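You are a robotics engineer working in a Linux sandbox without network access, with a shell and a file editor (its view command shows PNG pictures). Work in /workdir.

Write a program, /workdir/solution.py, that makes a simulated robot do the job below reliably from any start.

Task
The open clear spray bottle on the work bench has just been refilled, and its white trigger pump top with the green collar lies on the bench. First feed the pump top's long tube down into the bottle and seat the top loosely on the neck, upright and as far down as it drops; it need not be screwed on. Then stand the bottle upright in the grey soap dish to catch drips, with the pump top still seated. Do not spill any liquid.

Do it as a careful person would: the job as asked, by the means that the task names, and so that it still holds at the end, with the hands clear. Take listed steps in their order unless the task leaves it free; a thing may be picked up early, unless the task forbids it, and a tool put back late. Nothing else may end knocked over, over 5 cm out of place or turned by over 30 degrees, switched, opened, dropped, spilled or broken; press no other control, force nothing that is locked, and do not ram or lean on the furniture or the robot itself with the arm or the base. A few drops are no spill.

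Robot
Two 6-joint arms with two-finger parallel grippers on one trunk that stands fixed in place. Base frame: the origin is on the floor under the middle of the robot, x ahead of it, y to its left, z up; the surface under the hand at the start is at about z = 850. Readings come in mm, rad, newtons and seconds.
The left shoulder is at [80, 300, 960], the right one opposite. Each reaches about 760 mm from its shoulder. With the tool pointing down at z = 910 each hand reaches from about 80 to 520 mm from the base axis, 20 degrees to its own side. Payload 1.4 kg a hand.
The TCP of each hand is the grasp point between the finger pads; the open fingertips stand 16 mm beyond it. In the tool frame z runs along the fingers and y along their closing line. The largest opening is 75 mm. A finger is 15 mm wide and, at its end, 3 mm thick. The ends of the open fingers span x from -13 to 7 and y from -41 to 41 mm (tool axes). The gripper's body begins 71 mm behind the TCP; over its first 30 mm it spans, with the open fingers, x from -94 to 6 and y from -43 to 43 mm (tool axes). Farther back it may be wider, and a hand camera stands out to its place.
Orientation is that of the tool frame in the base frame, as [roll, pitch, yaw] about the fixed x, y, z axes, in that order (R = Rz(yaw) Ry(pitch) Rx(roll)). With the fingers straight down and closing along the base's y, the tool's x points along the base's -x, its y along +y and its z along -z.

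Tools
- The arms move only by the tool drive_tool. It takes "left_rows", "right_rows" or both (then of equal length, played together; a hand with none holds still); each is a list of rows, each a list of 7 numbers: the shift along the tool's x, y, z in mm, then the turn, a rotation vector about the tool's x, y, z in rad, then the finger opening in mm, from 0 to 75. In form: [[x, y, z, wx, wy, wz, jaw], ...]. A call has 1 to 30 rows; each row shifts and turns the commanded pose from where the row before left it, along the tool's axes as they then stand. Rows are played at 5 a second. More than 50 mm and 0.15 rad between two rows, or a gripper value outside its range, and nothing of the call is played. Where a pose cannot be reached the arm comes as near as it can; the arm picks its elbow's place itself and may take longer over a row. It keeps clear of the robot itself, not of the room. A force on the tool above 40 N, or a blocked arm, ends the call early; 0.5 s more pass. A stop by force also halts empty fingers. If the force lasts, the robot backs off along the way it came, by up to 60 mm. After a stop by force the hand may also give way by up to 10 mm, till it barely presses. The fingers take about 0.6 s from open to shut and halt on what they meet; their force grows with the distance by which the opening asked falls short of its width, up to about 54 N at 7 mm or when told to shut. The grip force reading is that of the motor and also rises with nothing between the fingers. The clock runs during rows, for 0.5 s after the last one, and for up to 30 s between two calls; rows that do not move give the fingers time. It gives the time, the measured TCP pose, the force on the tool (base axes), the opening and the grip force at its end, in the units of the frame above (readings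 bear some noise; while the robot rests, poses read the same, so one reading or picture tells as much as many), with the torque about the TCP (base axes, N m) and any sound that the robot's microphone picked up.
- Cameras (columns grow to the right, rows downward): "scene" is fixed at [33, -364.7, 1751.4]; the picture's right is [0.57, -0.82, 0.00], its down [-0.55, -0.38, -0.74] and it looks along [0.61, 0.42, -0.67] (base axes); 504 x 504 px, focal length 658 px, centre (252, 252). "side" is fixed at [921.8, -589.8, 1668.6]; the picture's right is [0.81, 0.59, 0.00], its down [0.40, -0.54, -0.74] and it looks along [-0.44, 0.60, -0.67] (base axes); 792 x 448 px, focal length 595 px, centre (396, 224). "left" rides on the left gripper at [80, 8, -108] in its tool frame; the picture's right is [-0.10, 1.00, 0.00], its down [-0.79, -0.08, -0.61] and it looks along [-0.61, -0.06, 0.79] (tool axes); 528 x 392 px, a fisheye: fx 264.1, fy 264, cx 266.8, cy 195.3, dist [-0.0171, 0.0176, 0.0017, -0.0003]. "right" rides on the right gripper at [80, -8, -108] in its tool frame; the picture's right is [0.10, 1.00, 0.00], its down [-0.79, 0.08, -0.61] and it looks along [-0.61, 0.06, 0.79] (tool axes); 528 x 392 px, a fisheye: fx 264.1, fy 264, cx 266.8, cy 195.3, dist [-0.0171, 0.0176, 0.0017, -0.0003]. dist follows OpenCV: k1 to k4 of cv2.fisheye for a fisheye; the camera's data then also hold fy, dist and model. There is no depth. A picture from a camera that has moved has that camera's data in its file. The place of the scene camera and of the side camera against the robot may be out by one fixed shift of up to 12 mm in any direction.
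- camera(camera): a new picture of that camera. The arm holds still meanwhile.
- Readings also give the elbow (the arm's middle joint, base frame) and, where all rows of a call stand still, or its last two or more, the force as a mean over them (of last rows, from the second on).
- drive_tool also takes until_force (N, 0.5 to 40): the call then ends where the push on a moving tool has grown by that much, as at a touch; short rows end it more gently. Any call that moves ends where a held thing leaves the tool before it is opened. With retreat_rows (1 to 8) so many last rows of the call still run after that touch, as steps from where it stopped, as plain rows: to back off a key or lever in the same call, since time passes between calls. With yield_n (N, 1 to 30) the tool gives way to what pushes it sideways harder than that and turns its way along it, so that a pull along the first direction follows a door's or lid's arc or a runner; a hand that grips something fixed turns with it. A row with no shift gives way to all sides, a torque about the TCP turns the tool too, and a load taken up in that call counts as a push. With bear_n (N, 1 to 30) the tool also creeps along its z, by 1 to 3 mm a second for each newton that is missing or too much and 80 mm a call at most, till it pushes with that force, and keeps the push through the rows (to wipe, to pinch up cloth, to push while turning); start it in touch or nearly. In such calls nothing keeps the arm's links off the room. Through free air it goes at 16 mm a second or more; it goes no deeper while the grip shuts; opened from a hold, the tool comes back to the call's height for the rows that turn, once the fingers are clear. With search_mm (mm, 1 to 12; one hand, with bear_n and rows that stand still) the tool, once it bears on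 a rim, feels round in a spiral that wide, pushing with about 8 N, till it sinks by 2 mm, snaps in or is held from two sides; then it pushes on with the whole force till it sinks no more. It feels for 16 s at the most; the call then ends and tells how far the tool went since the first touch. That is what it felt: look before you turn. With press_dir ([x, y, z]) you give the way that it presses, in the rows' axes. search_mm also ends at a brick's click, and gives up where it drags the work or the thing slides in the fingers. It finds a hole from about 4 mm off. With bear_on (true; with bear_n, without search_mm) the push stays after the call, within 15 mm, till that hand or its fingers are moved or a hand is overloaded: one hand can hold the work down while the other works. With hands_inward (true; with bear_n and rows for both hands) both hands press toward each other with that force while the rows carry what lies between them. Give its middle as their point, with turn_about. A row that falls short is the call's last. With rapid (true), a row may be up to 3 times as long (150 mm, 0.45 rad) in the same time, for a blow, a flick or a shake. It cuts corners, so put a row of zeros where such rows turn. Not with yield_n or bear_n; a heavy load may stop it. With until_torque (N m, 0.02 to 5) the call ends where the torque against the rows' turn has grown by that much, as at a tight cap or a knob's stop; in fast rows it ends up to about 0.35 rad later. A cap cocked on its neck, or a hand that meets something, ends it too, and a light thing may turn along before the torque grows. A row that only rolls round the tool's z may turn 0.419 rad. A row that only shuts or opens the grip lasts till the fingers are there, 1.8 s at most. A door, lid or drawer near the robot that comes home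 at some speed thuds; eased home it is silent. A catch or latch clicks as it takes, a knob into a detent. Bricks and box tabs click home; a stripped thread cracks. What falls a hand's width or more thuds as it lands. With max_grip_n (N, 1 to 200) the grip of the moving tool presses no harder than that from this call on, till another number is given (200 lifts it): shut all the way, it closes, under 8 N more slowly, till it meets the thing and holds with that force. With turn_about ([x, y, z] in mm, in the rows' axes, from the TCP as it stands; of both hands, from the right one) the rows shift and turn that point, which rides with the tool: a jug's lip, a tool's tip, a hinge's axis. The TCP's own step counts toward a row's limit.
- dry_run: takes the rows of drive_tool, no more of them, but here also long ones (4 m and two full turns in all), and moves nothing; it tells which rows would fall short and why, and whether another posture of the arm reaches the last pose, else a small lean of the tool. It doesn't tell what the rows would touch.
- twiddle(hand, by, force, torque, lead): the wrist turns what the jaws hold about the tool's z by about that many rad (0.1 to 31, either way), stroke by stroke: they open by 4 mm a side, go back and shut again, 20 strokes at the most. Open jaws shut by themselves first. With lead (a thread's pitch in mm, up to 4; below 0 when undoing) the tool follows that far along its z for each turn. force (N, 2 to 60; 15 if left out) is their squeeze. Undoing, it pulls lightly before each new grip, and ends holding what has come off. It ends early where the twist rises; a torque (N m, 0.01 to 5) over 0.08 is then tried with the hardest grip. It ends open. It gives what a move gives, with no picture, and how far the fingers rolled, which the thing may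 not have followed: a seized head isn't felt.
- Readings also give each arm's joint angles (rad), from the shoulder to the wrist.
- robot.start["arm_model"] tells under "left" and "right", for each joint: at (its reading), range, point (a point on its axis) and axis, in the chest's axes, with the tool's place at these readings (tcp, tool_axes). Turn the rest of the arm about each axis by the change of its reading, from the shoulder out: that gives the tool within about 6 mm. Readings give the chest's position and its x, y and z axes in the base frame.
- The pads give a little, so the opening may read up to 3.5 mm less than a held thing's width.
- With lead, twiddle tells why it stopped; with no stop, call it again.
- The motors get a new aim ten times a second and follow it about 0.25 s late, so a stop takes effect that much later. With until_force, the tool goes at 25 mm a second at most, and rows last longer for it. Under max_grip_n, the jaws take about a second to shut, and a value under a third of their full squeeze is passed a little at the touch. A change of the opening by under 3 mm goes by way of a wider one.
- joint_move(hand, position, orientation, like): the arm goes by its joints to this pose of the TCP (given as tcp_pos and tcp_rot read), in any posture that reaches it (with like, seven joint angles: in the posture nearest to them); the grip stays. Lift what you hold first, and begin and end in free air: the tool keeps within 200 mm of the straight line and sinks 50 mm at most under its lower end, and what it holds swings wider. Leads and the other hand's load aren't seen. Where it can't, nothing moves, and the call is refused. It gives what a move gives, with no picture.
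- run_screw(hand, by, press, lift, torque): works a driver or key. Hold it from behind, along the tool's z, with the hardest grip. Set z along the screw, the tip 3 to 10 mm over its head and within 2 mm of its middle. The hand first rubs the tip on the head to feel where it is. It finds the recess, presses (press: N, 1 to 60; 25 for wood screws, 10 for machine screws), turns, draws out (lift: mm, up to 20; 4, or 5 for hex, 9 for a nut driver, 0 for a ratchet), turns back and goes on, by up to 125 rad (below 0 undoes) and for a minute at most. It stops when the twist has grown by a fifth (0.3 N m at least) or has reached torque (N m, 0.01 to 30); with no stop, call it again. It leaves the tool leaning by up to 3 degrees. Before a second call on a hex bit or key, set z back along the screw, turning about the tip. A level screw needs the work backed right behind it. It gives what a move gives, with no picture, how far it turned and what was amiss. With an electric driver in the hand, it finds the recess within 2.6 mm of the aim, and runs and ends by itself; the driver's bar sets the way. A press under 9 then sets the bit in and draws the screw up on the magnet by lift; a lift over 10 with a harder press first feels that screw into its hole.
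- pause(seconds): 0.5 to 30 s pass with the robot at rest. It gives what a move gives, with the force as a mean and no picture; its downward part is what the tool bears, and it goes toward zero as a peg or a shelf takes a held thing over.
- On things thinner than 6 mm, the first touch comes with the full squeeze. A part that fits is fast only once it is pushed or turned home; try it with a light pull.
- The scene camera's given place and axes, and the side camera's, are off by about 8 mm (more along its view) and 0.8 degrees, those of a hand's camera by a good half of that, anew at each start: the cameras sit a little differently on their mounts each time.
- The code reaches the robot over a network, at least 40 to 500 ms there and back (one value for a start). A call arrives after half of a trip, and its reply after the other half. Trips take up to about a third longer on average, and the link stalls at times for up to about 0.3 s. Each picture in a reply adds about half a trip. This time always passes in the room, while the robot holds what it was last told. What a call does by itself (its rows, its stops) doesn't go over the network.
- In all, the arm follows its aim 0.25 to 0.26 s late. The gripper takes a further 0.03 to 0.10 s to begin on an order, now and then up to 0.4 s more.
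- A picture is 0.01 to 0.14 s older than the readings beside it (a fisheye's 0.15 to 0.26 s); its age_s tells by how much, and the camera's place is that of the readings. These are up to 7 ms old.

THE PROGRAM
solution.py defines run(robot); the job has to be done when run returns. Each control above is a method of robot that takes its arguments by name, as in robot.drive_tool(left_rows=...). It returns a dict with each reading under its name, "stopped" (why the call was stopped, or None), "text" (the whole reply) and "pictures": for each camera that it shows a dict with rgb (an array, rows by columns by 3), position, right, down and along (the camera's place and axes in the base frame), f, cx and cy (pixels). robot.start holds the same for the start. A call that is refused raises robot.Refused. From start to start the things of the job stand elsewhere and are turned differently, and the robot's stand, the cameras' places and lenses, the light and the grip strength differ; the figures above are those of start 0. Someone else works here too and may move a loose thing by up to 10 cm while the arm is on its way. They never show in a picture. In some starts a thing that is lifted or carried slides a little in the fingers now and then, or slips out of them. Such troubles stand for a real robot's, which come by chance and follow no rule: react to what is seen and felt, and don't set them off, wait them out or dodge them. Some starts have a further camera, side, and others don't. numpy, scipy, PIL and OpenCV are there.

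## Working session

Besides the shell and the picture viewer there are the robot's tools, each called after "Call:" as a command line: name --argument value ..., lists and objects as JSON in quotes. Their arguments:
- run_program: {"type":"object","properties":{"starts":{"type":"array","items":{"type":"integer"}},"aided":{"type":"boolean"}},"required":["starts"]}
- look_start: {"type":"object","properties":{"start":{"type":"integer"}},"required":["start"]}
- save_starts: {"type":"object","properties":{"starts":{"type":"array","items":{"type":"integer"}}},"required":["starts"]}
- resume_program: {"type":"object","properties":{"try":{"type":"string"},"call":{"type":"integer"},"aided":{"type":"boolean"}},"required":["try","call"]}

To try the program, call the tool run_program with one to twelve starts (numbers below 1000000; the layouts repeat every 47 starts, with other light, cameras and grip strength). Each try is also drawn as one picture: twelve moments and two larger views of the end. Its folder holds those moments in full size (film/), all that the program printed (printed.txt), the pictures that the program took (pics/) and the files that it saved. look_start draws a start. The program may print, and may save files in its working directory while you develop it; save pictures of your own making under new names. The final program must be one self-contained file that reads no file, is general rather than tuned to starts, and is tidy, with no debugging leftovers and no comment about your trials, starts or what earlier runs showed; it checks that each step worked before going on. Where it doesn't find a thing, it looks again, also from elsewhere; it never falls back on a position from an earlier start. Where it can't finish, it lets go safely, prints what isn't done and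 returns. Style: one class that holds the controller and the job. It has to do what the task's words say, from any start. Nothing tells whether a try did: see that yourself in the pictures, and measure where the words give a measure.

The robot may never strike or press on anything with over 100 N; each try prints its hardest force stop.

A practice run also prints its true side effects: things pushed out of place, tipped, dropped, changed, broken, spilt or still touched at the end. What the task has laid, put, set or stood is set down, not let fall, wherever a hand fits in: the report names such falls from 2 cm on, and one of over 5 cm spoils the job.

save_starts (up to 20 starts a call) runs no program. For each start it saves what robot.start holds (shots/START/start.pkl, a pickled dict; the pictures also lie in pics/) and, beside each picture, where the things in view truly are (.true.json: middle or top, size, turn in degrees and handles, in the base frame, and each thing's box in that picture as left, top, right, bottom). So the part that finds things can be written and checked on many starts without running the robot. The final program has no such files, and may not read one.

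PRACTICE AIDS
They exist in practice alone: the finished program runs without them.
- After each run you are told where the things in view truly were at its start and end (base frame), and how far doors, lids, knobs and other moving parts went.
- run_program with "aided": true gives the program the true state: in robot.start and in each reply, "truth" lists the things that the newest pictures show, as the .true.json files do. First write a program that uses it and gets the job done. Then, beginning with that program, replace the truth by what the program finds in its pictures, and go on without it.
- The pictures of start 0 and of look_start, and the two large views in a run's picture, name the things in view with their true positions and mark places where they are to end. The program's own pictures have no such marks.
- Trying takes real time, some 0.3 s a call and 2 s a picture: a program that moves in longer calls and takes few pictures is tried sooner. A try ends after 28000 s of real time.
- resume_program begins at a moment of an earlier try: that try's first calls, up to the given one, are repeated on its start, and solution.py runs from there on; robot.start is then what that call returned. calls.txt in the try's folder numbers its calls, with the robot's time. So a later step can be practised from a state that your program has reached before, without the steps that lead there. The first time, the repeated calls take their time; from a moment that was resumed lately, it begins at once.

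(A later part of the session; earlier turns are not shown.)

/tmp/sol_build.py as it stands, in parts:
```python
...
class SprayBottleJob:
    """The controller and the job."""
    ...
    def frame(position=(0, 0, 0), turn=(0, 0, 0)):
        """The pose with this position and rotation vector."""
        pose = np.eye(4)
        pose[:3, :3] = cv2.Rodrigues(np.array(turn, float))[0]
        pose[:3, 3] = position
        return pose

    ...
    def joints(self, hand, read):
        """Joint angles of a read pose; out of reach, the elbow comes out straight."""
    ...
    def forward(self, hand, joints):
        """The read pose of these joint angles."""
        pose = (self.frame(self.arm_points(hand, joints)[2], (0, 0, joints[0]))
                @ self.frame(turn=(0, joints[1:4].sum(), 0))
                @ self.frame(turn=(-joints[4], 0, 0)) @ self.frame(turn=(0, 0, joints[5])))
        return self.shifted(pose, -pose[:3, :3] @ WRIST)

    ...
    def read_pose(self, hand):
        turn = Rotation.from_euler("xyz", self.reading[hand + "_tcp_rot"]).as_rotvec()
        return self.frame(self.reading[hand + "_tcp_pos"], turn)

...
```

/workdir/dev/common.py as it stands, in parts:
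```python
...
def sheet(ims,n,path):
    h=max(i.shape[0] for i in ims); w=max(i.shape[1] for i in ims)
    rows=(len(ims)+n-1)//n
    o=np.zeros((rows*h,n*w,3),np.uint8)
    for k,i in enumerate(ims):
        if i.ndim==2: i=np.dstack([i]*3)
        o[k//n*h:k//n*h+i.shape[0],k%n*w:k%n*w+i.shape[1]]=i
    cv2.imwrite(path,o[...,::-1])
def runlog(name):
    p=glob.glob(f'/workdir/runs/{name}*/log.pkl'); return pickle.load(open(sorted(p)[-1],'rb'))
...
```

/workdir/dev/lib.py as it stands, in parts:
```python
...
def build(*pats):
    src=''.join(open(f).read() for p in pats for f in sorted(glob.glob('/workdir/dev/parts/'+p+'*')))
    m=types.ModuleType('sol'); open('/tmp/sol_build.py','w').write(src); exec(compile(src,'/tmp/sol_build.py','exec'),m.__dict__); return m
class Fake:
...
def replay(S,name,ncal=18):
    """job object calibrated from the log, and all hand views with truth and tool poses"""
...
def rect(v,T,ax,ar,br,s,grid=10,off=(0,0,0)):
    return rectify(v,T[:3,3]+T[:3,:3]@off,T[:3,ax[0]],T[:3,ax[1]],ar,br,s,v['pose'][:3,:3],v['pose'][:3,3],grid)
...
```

View /workdir/dev/a.png

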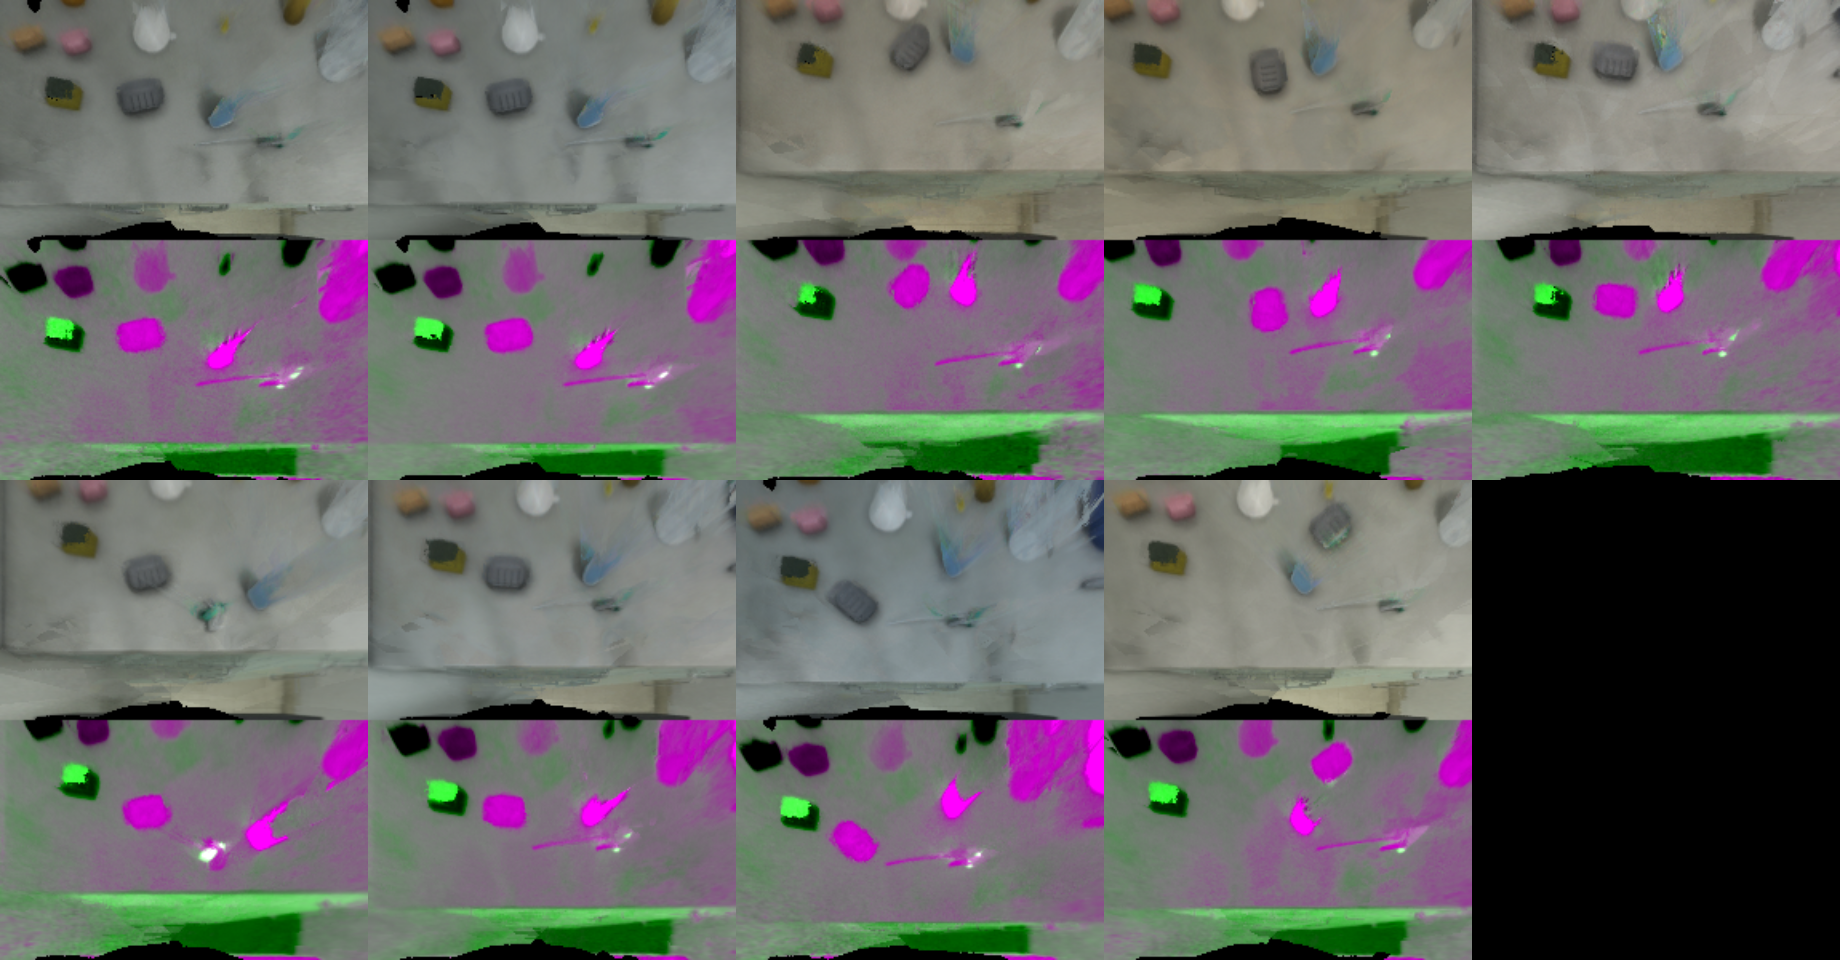

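```bash
cd /workdir/dev; cat > t6.py <<'E'
from lib import *
S=build('1','2','3')
for name in ('007_start41','007_start88'):
  L=runlog(name)
  for h in ('left',):
    j=S.SprayBottleJob(Fake(L[0][2])); cmd=j.read_pose(h); q0=j.joints(h,cmd); c0=q0
    for i,(n,k,o) in enumerate(L):
        if n!='drive_tool' or h+'_rows' not in k: continue
        for r in k[h+'_rows']: cmd=cmd@j.frame(r[:3],r[3:6])
        j.reading=o; q=j.joints(h,j.read_pose(h)); c=j.joints(h,cmd)
        Jz=np.array([(j.forward(h,q+e*1e-3)-j.forward(h,q))[2,3] for e in np.eye(6)])
        if i>170: print('%3d'%i,o['clock'],'dq',' '.join('%6.2f'%v for v in np.degrees(q-q0)),'| lag',' '.join('%5.2f'%v for v in np.degrees(c-q)),Jz,o['left_force'],o['left_grip_force'])
        q0=q;c0=c
  last=None
  for i,(n,k,o) in enumerate(L):
    for a in o.get('truth') or []:
        if a['name']=='soap dish' and i>150: print(i,a['centre'],a['yaw'],end='; ')
print([(a['name'],a['centre'],a.get('size')) for a in L[55][2]['truth']+L[12][2]['truth'] if a['centre'][2]>1150])
E
python3 t6.py
```

```text
171 170.8 dq  -0.04   0.17  -0.64   0.46   0.04  -0.01 | lag -0.18  0.67 -0.79  0.87 -0.10 -0.38 [ 0.   -0.64 -0.47 -0.23 -0.01 -0.  ] [-4.4, 4.8, -1.3] 0.1
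173 172.3 dq   0.04   0.16  -0.64   0.63  -0.05  -0.18 | lag -0.22  0.51 -0.14  0.24 -0.04 -0.20 [ 0.   -0.64 -0.47 -0.23 -0.01 -0.  ] [-1.4, 2.7, -0.5] 56.8
174 174.1 dq   0.00  -0.15  -5.21  10.60  -0.08   0.04 | lag -0.21 -0.76 -1.55 -2.29 -0.11 -0.12 [ 0.   -0.63 -0.47 -0.22 -0.01 -0.  ] [-5.7, 4.3, -5.1] 57.1
177 178.6 dq  29.30 -15.80  23.21  -9.52 -28.35   3.99 | lag  0.08 -1.98 -0.45 -3.03 -1.13  0.10 [ 0.   -0.53 -0.43 -0.18 -0.02 -0.  ] [-0.9, -1.3, -3.1] 57.3
178 179.6 dq   0.20  -1.40  -0.60   3.29  -1.16   3.34 | lag  0.10 -2.22 -0.81 -3.01 -0.59  0.09 [ 0.   -0.53 -0.43 -0.18 -0.03 -0.  ] [-0.7, -0.7, -5.8] 57.5
179 180.6 dq   0.04  -0.18  -0.35  -0.00   0.10  -0.04 | lag  0.03 -2.10 -1.14 -2.75 -0.04  0.16 [ 0.   -0.53 -0.43 -0.18 -0.02 -0.  ] [0.3, -0.5, -5.3] 56.9
180 181.6 dq  -0.05  -0.00  -0.41   0.28   0.80   0.11 | lag -0.02 -1.95 -1.12 -2.74 -0.30  0.14 [ 0.   -0.53 -0.43 -0.18 -0.02 -0.  ] [-0.3, 0.3, -4.9] 56.9
183 183.7 dq  -0.09   0.07   1.74  -3.23  -0.15   0.01 | lag -0.10 -0.53 -0.04 -3.71 -0.29  0.03 [ 0.   -0.53 -0.43 -0.19 -0.02  0.  ] [1.9, 0.7, 0.3] 57.0
184 185.6 dq  -0.14   1.16   2.18  -3.46   0.19  -0.05 | lag -0.05  0.16  0.10 -2.87 -0.53 -0.01 [ 0.   -0.53 -0.43 -0.19 -0.02  0.  ] [-2.5, 0.7, -0.7] 57.0
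185 187.0 dq   0.08   0.10   0.55  -1.35  -0.36  -0.15 | lag -0.01  0.75  0.44 -1.43 -0.48  0.09 [ 0.   -0.53 -0.43 -0.19 -0.02  0.  ] [-1.1, 0.7, 2.2] 57.3
186 188.6 dq   0.11   0.14   0.33  -0.98  -0.50  -0.24 | lag -0.08  1.38  0.87  0.41  0.04  0.47 [ 0.   -0.53 -0.43 -0.19 -0.02  0.  ] [1.5, 0.6, 5.1] 56.4
187 190.2 dq   0.01   0.05   0.39  -0.69  -0.08  -0.08 | lag -0.09  2.07  1.49  2.22  0.69  0.91 [ 0.   -0.53 -0.43 -0.19 -0.02  0.  ] [-0.2, 0.1, 5.9] 57.0
188 191.6 dq   0.01   1.50   0.15   1.67   0.48   0.65 | lag -0.10  0.57  1.33  0.55  0.20  0.26 [ 0.   -0.53 -0.42 -0.18 -0.02 -0.  ] [2.4, -0.3, 1.9] 0.2
189 194.0 dq  12.93 -14.87  15.42   7.09 -11.91   6.58 | lag  0.18 -0.91  0.28  1.14 -0.34  0.91 [ 0.   -0.43 -0.39 -0.15 -0.05 -0.  ] [5.7, -0.9, -0.5] 0.1
151 [587.0, 108.0, 862.0] -78.0; 152 [587.0, 108.0, 862.0] -78.0; 153 [587.0, 108.0, 862.0] -78.0; 154 [587.0, 108.0, 862.0] -78.0; 155 [587.0, 108.0, 862.0] -78.0; 156 [587.0, 108.0, 862.0] -78.0; 157 [587.0, 108.0, 862.0] -78.0; 158 [587.0, 108.0, 862.0] -78.0; 159 [587.0, 108.0, 862.0] -78.0; 160 [587.0, 108.0, 862.0] -78.0; 161 [587.0, 108.0, 862.0] -78.0; 162 [587.0, 108.0, 862.0] -78.0; 163 [587.0, 108.0, 862.0] -78.0; 164 [587.0, 108.0, 862.0] -78.0; 165 [587.0, 108.0, 862.0] -78.0; 166 [587.0, 108.0, 862.0] -78.0; 167 [587.0, 108.0, 862.0] -78.0; 168 [587.0, 108.0, 862.0] -78.0; 169 [587.0, 108.0, 862.0] -78.0; 170 [587.0, 108.0, 862.0] -78.0; 171 [587.0, 108.0, 862.0] -78.0; 172 [587.0, 108.0, 862.0] -78.0; 173 [587.0, 108.0, 862.0] -78.0; 174 [587.0, 108.0, 862.0] -78.0; 175 [587.0, 108.0, 862.0] -78.0; 176 [587.0, 108.0, 862.0] -78.0; 177 [602.0, 150.0, 862.0] -76.0; 178 [602.0, 150.0, 862.0] -76.0; 179 [602.0, 150.0, 862.0] -76.0; 180 [602.0, 150.0, 862.0] -76.0; 181 [602.0, 150.0, 862.0] -76.0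; 182 [602.0, 150.0, 862.0] -76.0; 183 [602.0, 150.0, 862.0] -76.0; 184 [602.0, 150.0, 862.0] -76.0; 185 [602.0, 150.0, 862.0] -76.0; 186 [602.0, 150.0, 862.0] -76.0; 187 [602.0, 150.0, 862.0] -76.0; 188 [602.0, 150.0, 862.0] -76.0; 189 [602.0, 150.0, 862.0] -76.0; 190 [602.0, 150.0, 862.0] -76.0; 191 [602.0, 150.0, 862.0] -76.0; 171 170.7 dq  -2.86  17.74 -21.10   2.91   2.78  -0.28 | lag -0.16  0.74 -0.59  0.48 -0.04 -0.72 [ 0.   -0.62 -0.47 -0.23 -0.01 -0.  ] [-3.9, 3.4, -0.3] 0.2
172 171.6 dq  -0.00   0.14  -0.69   0.82  -0.17  -0.89 | lag -0.23  0.55 -0.62  0.89  0.13 -0.32 [ 0.   -0.62 -0.47 -0.23 -0.01 -0.  ] [-4.5, 3.8, -0.2] 0.0
174 173.3 dq  -0.09   0.05  -0.23   0.57   0.31  -0.05 | lag -0.15  0.50 -0.39  0.32 -0.19 -0.26 [ 0.   -0.62 -0.47 -0.23 -0.01 -0.  ] [-3.1, 3.2, 0.1] 57.1
175 175.3 dq   0.01  -0.15  -5.67  11.36  -0.15   0.12 | lag -0.14 -1.29 -1.01 -2.99 -0.19  0.07 [ 0.   -0.62 -0.47 -0.22 -0.01 -0.  ] [-2.8, 3.3, -6.1] 56.9
178 179.7 dq  30.71 -12.48  17.58  -8.43 -30.18   4.11 | lag  0.29 -1.80 -0.79 -3.10 -0.91  0.05 [ 0.   -0.53 -0.43 -0.18 -0.02 -0.  ] [4.7, -1.3, -1.8] 56.1
179 180.7 dq   0.25  -1.11  -0.54   3.30  -0.40   3.32 | lag  0.30 -1.90 -1.78 -2.13 -0.71  0.50 [ 0.   -0.53 -0.43 -0.18 -0.02 -0.  ] [0.1, -1.1, -6.0] 56.9
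180 181.7 dq  -0.03  -0.02  -1.72   1.43   0.24   0.68 | lag  0.29 -1.83 -1.35 -2.44 -0.62  0.28 [ 0.   -0.53 -0.43 -0.18 -0.02 -0.  ] [-0.1, -0.1, -5.4] 56.2
181 182.6 dq  -0.02   0.03  -0.04   0.00   0.02  -0.01 | lag  0.25 -1.64 -1.05 -2.74 -0.52  0.05 [ 0.   -0.53 -0.43 -0.18 -0.02 -0.  ] [2.7, -0.5, -2.8] 56.1
184 184.6 dq  -0.02   0.10   2.75  -4.15   0.07  -0.11 | lag  0.11 -0.21 -0.76 -3.02 -0.36 -0.10 [ 0.   -0.53 -0.43 -0.18 -0.02  0.  ] [-5.6, 0.7, -1.0] 56.8
185 186.4 dq  -0.17   1.90   1.41  -1.72   0.42  -0.07 | lag  0.16 -0.31 -0.53 -3.26 -0.70 -0.16 [ 0.   -0.53 -0.43 -0.18 -0.02 -0.  ] [0.0, 0.1, -0.4] 57.3
186 187.4 dq   0.11  -0.04   0.90  -0.78   0.01   0.05 | lag  0.20 -0.38 -0.38 -3.60 -1.08 -0.33 [ 0.   -0.53 -0.43 -0.18 -0.02 -0.  ] [0.9, -0.6, -0.7] 56.4
187 188.4 dq   0.09   0.08   0.39  -0.91  -0.58  -0.02 | lag  0.16 -0.35 -0.19 -3.63 -0.88 -0.47 [ 0.   -0.53 -0.42 -0.18 -0.02 -0.  ] [-0.1, 0.9, -0.2] 56.1
188 189.4 dq   0.03   0.20   0.60  -1.34  -0.12  -0.16 | lag  0.07 -0.32 -0.22 -2.85 -0.57 -0.40 [ 0.   -0.53 -0.42 -0.18 -0.02  0.  ] [-1.1, 0.0, 0.2] 56.7
189 190.9 dq  -0.03   0.02   0.14  -2.13  -0.02  -0.14 | lag  0.11 -0.33 -0.36 -0.72 -0.55 -0.26 [ 0.   -0.53 -0.43 -0.19 -0.02  0.  ] [-1.4, 0.0, -0.5] 0.1
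190 193.3 dq  13.49 -15.23  17.21  -0.94 -13.94   2.16 | lag  0.19 -0.68  0.81 -0.85 -0.21 -0.30 [ 0.   -0.43 -0.39 -0.16 -0.03  0.  ] [2.9, -0.6, 0.2] 0.1
151 [587.0, 108.0, 862.0] -78.0; 152 [587.0, 108.0, 862.0] -78.0; 153 [587.0, 108.0, 862.0] -78.0; 154 [587.0, 108.0, 862.0] -78.0; 155 [587.0, 108.0, 862.0] -78.0; 156 [587.0, 108.0, 862.0] -78.0; 157 [587.0, 108.0, 862.0] -78.0; 158 [587.0, 108.0, 862.0] -78.0; 159 [587.0, 108.0, 862.0] -78.0; 160 [587.0, 108.0, 862.0] -78.0; 161 [587.0, 108.0, 862.0] -78.0; 162 [587.0, 108.0, 862.0] -78.0; 163 [587.0, 108.0, 862.0] -78.0; 164 [587.0, 108.0, 862.0] -78.0; 165 [587.0, 108.0, 862.0] -78.0; 166 [587.0, 108.0, 862.0] -78.0; 167 [587.0, 108.0, 862.0] -78.0; 168 [587.0, 108.0, 862.0] -78.0; 169 [587.0, 108.0, 862.0] -78.0; 170 [587.0, 108.0, 862.0] -78.0; 171 [587.0, 108.0, 862.0] -78.0; 172 [587.0, 108.0, 862.0] -78.0; 173 [587.0, 108.0, 862.0] -78.0; 174 [587.0, 108.0, 862.0] -78.0; 175 [587.0, 108.0, 862.0] -78.0; 176 [587.0, 108.0, 862.0] -78.0; 177 [587.0, 108.0, 862.0] -78.0; 178 [587.0, 108.0, 862.0] -78.0; 179 [587.0, 108.0, 862.0] -78.0; 180 [587.0, 108.0, 862.0] -78.0; 181 [587.0, 108.0, 862.0] -78.0; 182 [587.0, 108.0, 862.0] -78.0; 183 [587.0, 108.0, 862.0] -78.0; 184 [587.0, 108.0, 862.0] -78.0; 185 [587.0, 108.0, 862.0] -78.0; 186 [587.0, 108.0, 862.0] -78.0; 187 [587.0, 108.0, 862.0] -78.0; 188 [587.0, 108.0, 862.0] -78.0; 189 [587.0, 108.0, 862.0] -78.0; 190 [587.0, 108.0, 862.0] -78.0; 191 [587.0, 108.0, 862.0] -78.0; 192 [587.0, 108.0, 862.0] -78.0; [('spray head', [490.0, -157.0, 1261.0], [81.0, 34.0, 275.0]), ('trigger', [548.0, -124.0, 1329.0], None), ('shower gel bottle', [920.0, -140.0, 1430.0], [68.0, 42.0, 175.0]), ('junior shampoo bottle', [920.0, -30.0, 1439.0], [76.0, 44.0, 195.0]), ('mouthwash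 bottle', [920.0, -260.0, 1448.0], [76.0, 76.0, 213.0]), ('shower gel bottle flip lid', [920.0, -140.0, 1522.0], None)]
```

```bash
cd /workdir/dev; cat > t7.py <<'E'
from lib import *
S=build('1','2','3')
j,V=replay(S,'007_start41'); W={v['i']:v for v in V}
ims=[]
for i,y in ((106,17),(165,38)):
    v=W[i]; T=v['tools']['right']; print(np.linalg.inv(T)@v['pose'][:,3]); ims.append(rect(v,T,(2,0),(-220,40),(-120,120),3.6,10,off=(0,y,0)))
sheet([np.uint8(255*(i/255)**.6) for i in ims],2,'a.png')
E
time python3 t7.py
```

```text
[ 14.91 199.51  -8.66   1.  ]
[ 52.99 211.92  51.4    1.  ]
real	0m0.813s
user	0m0.805s
sys	0m0.172s
```

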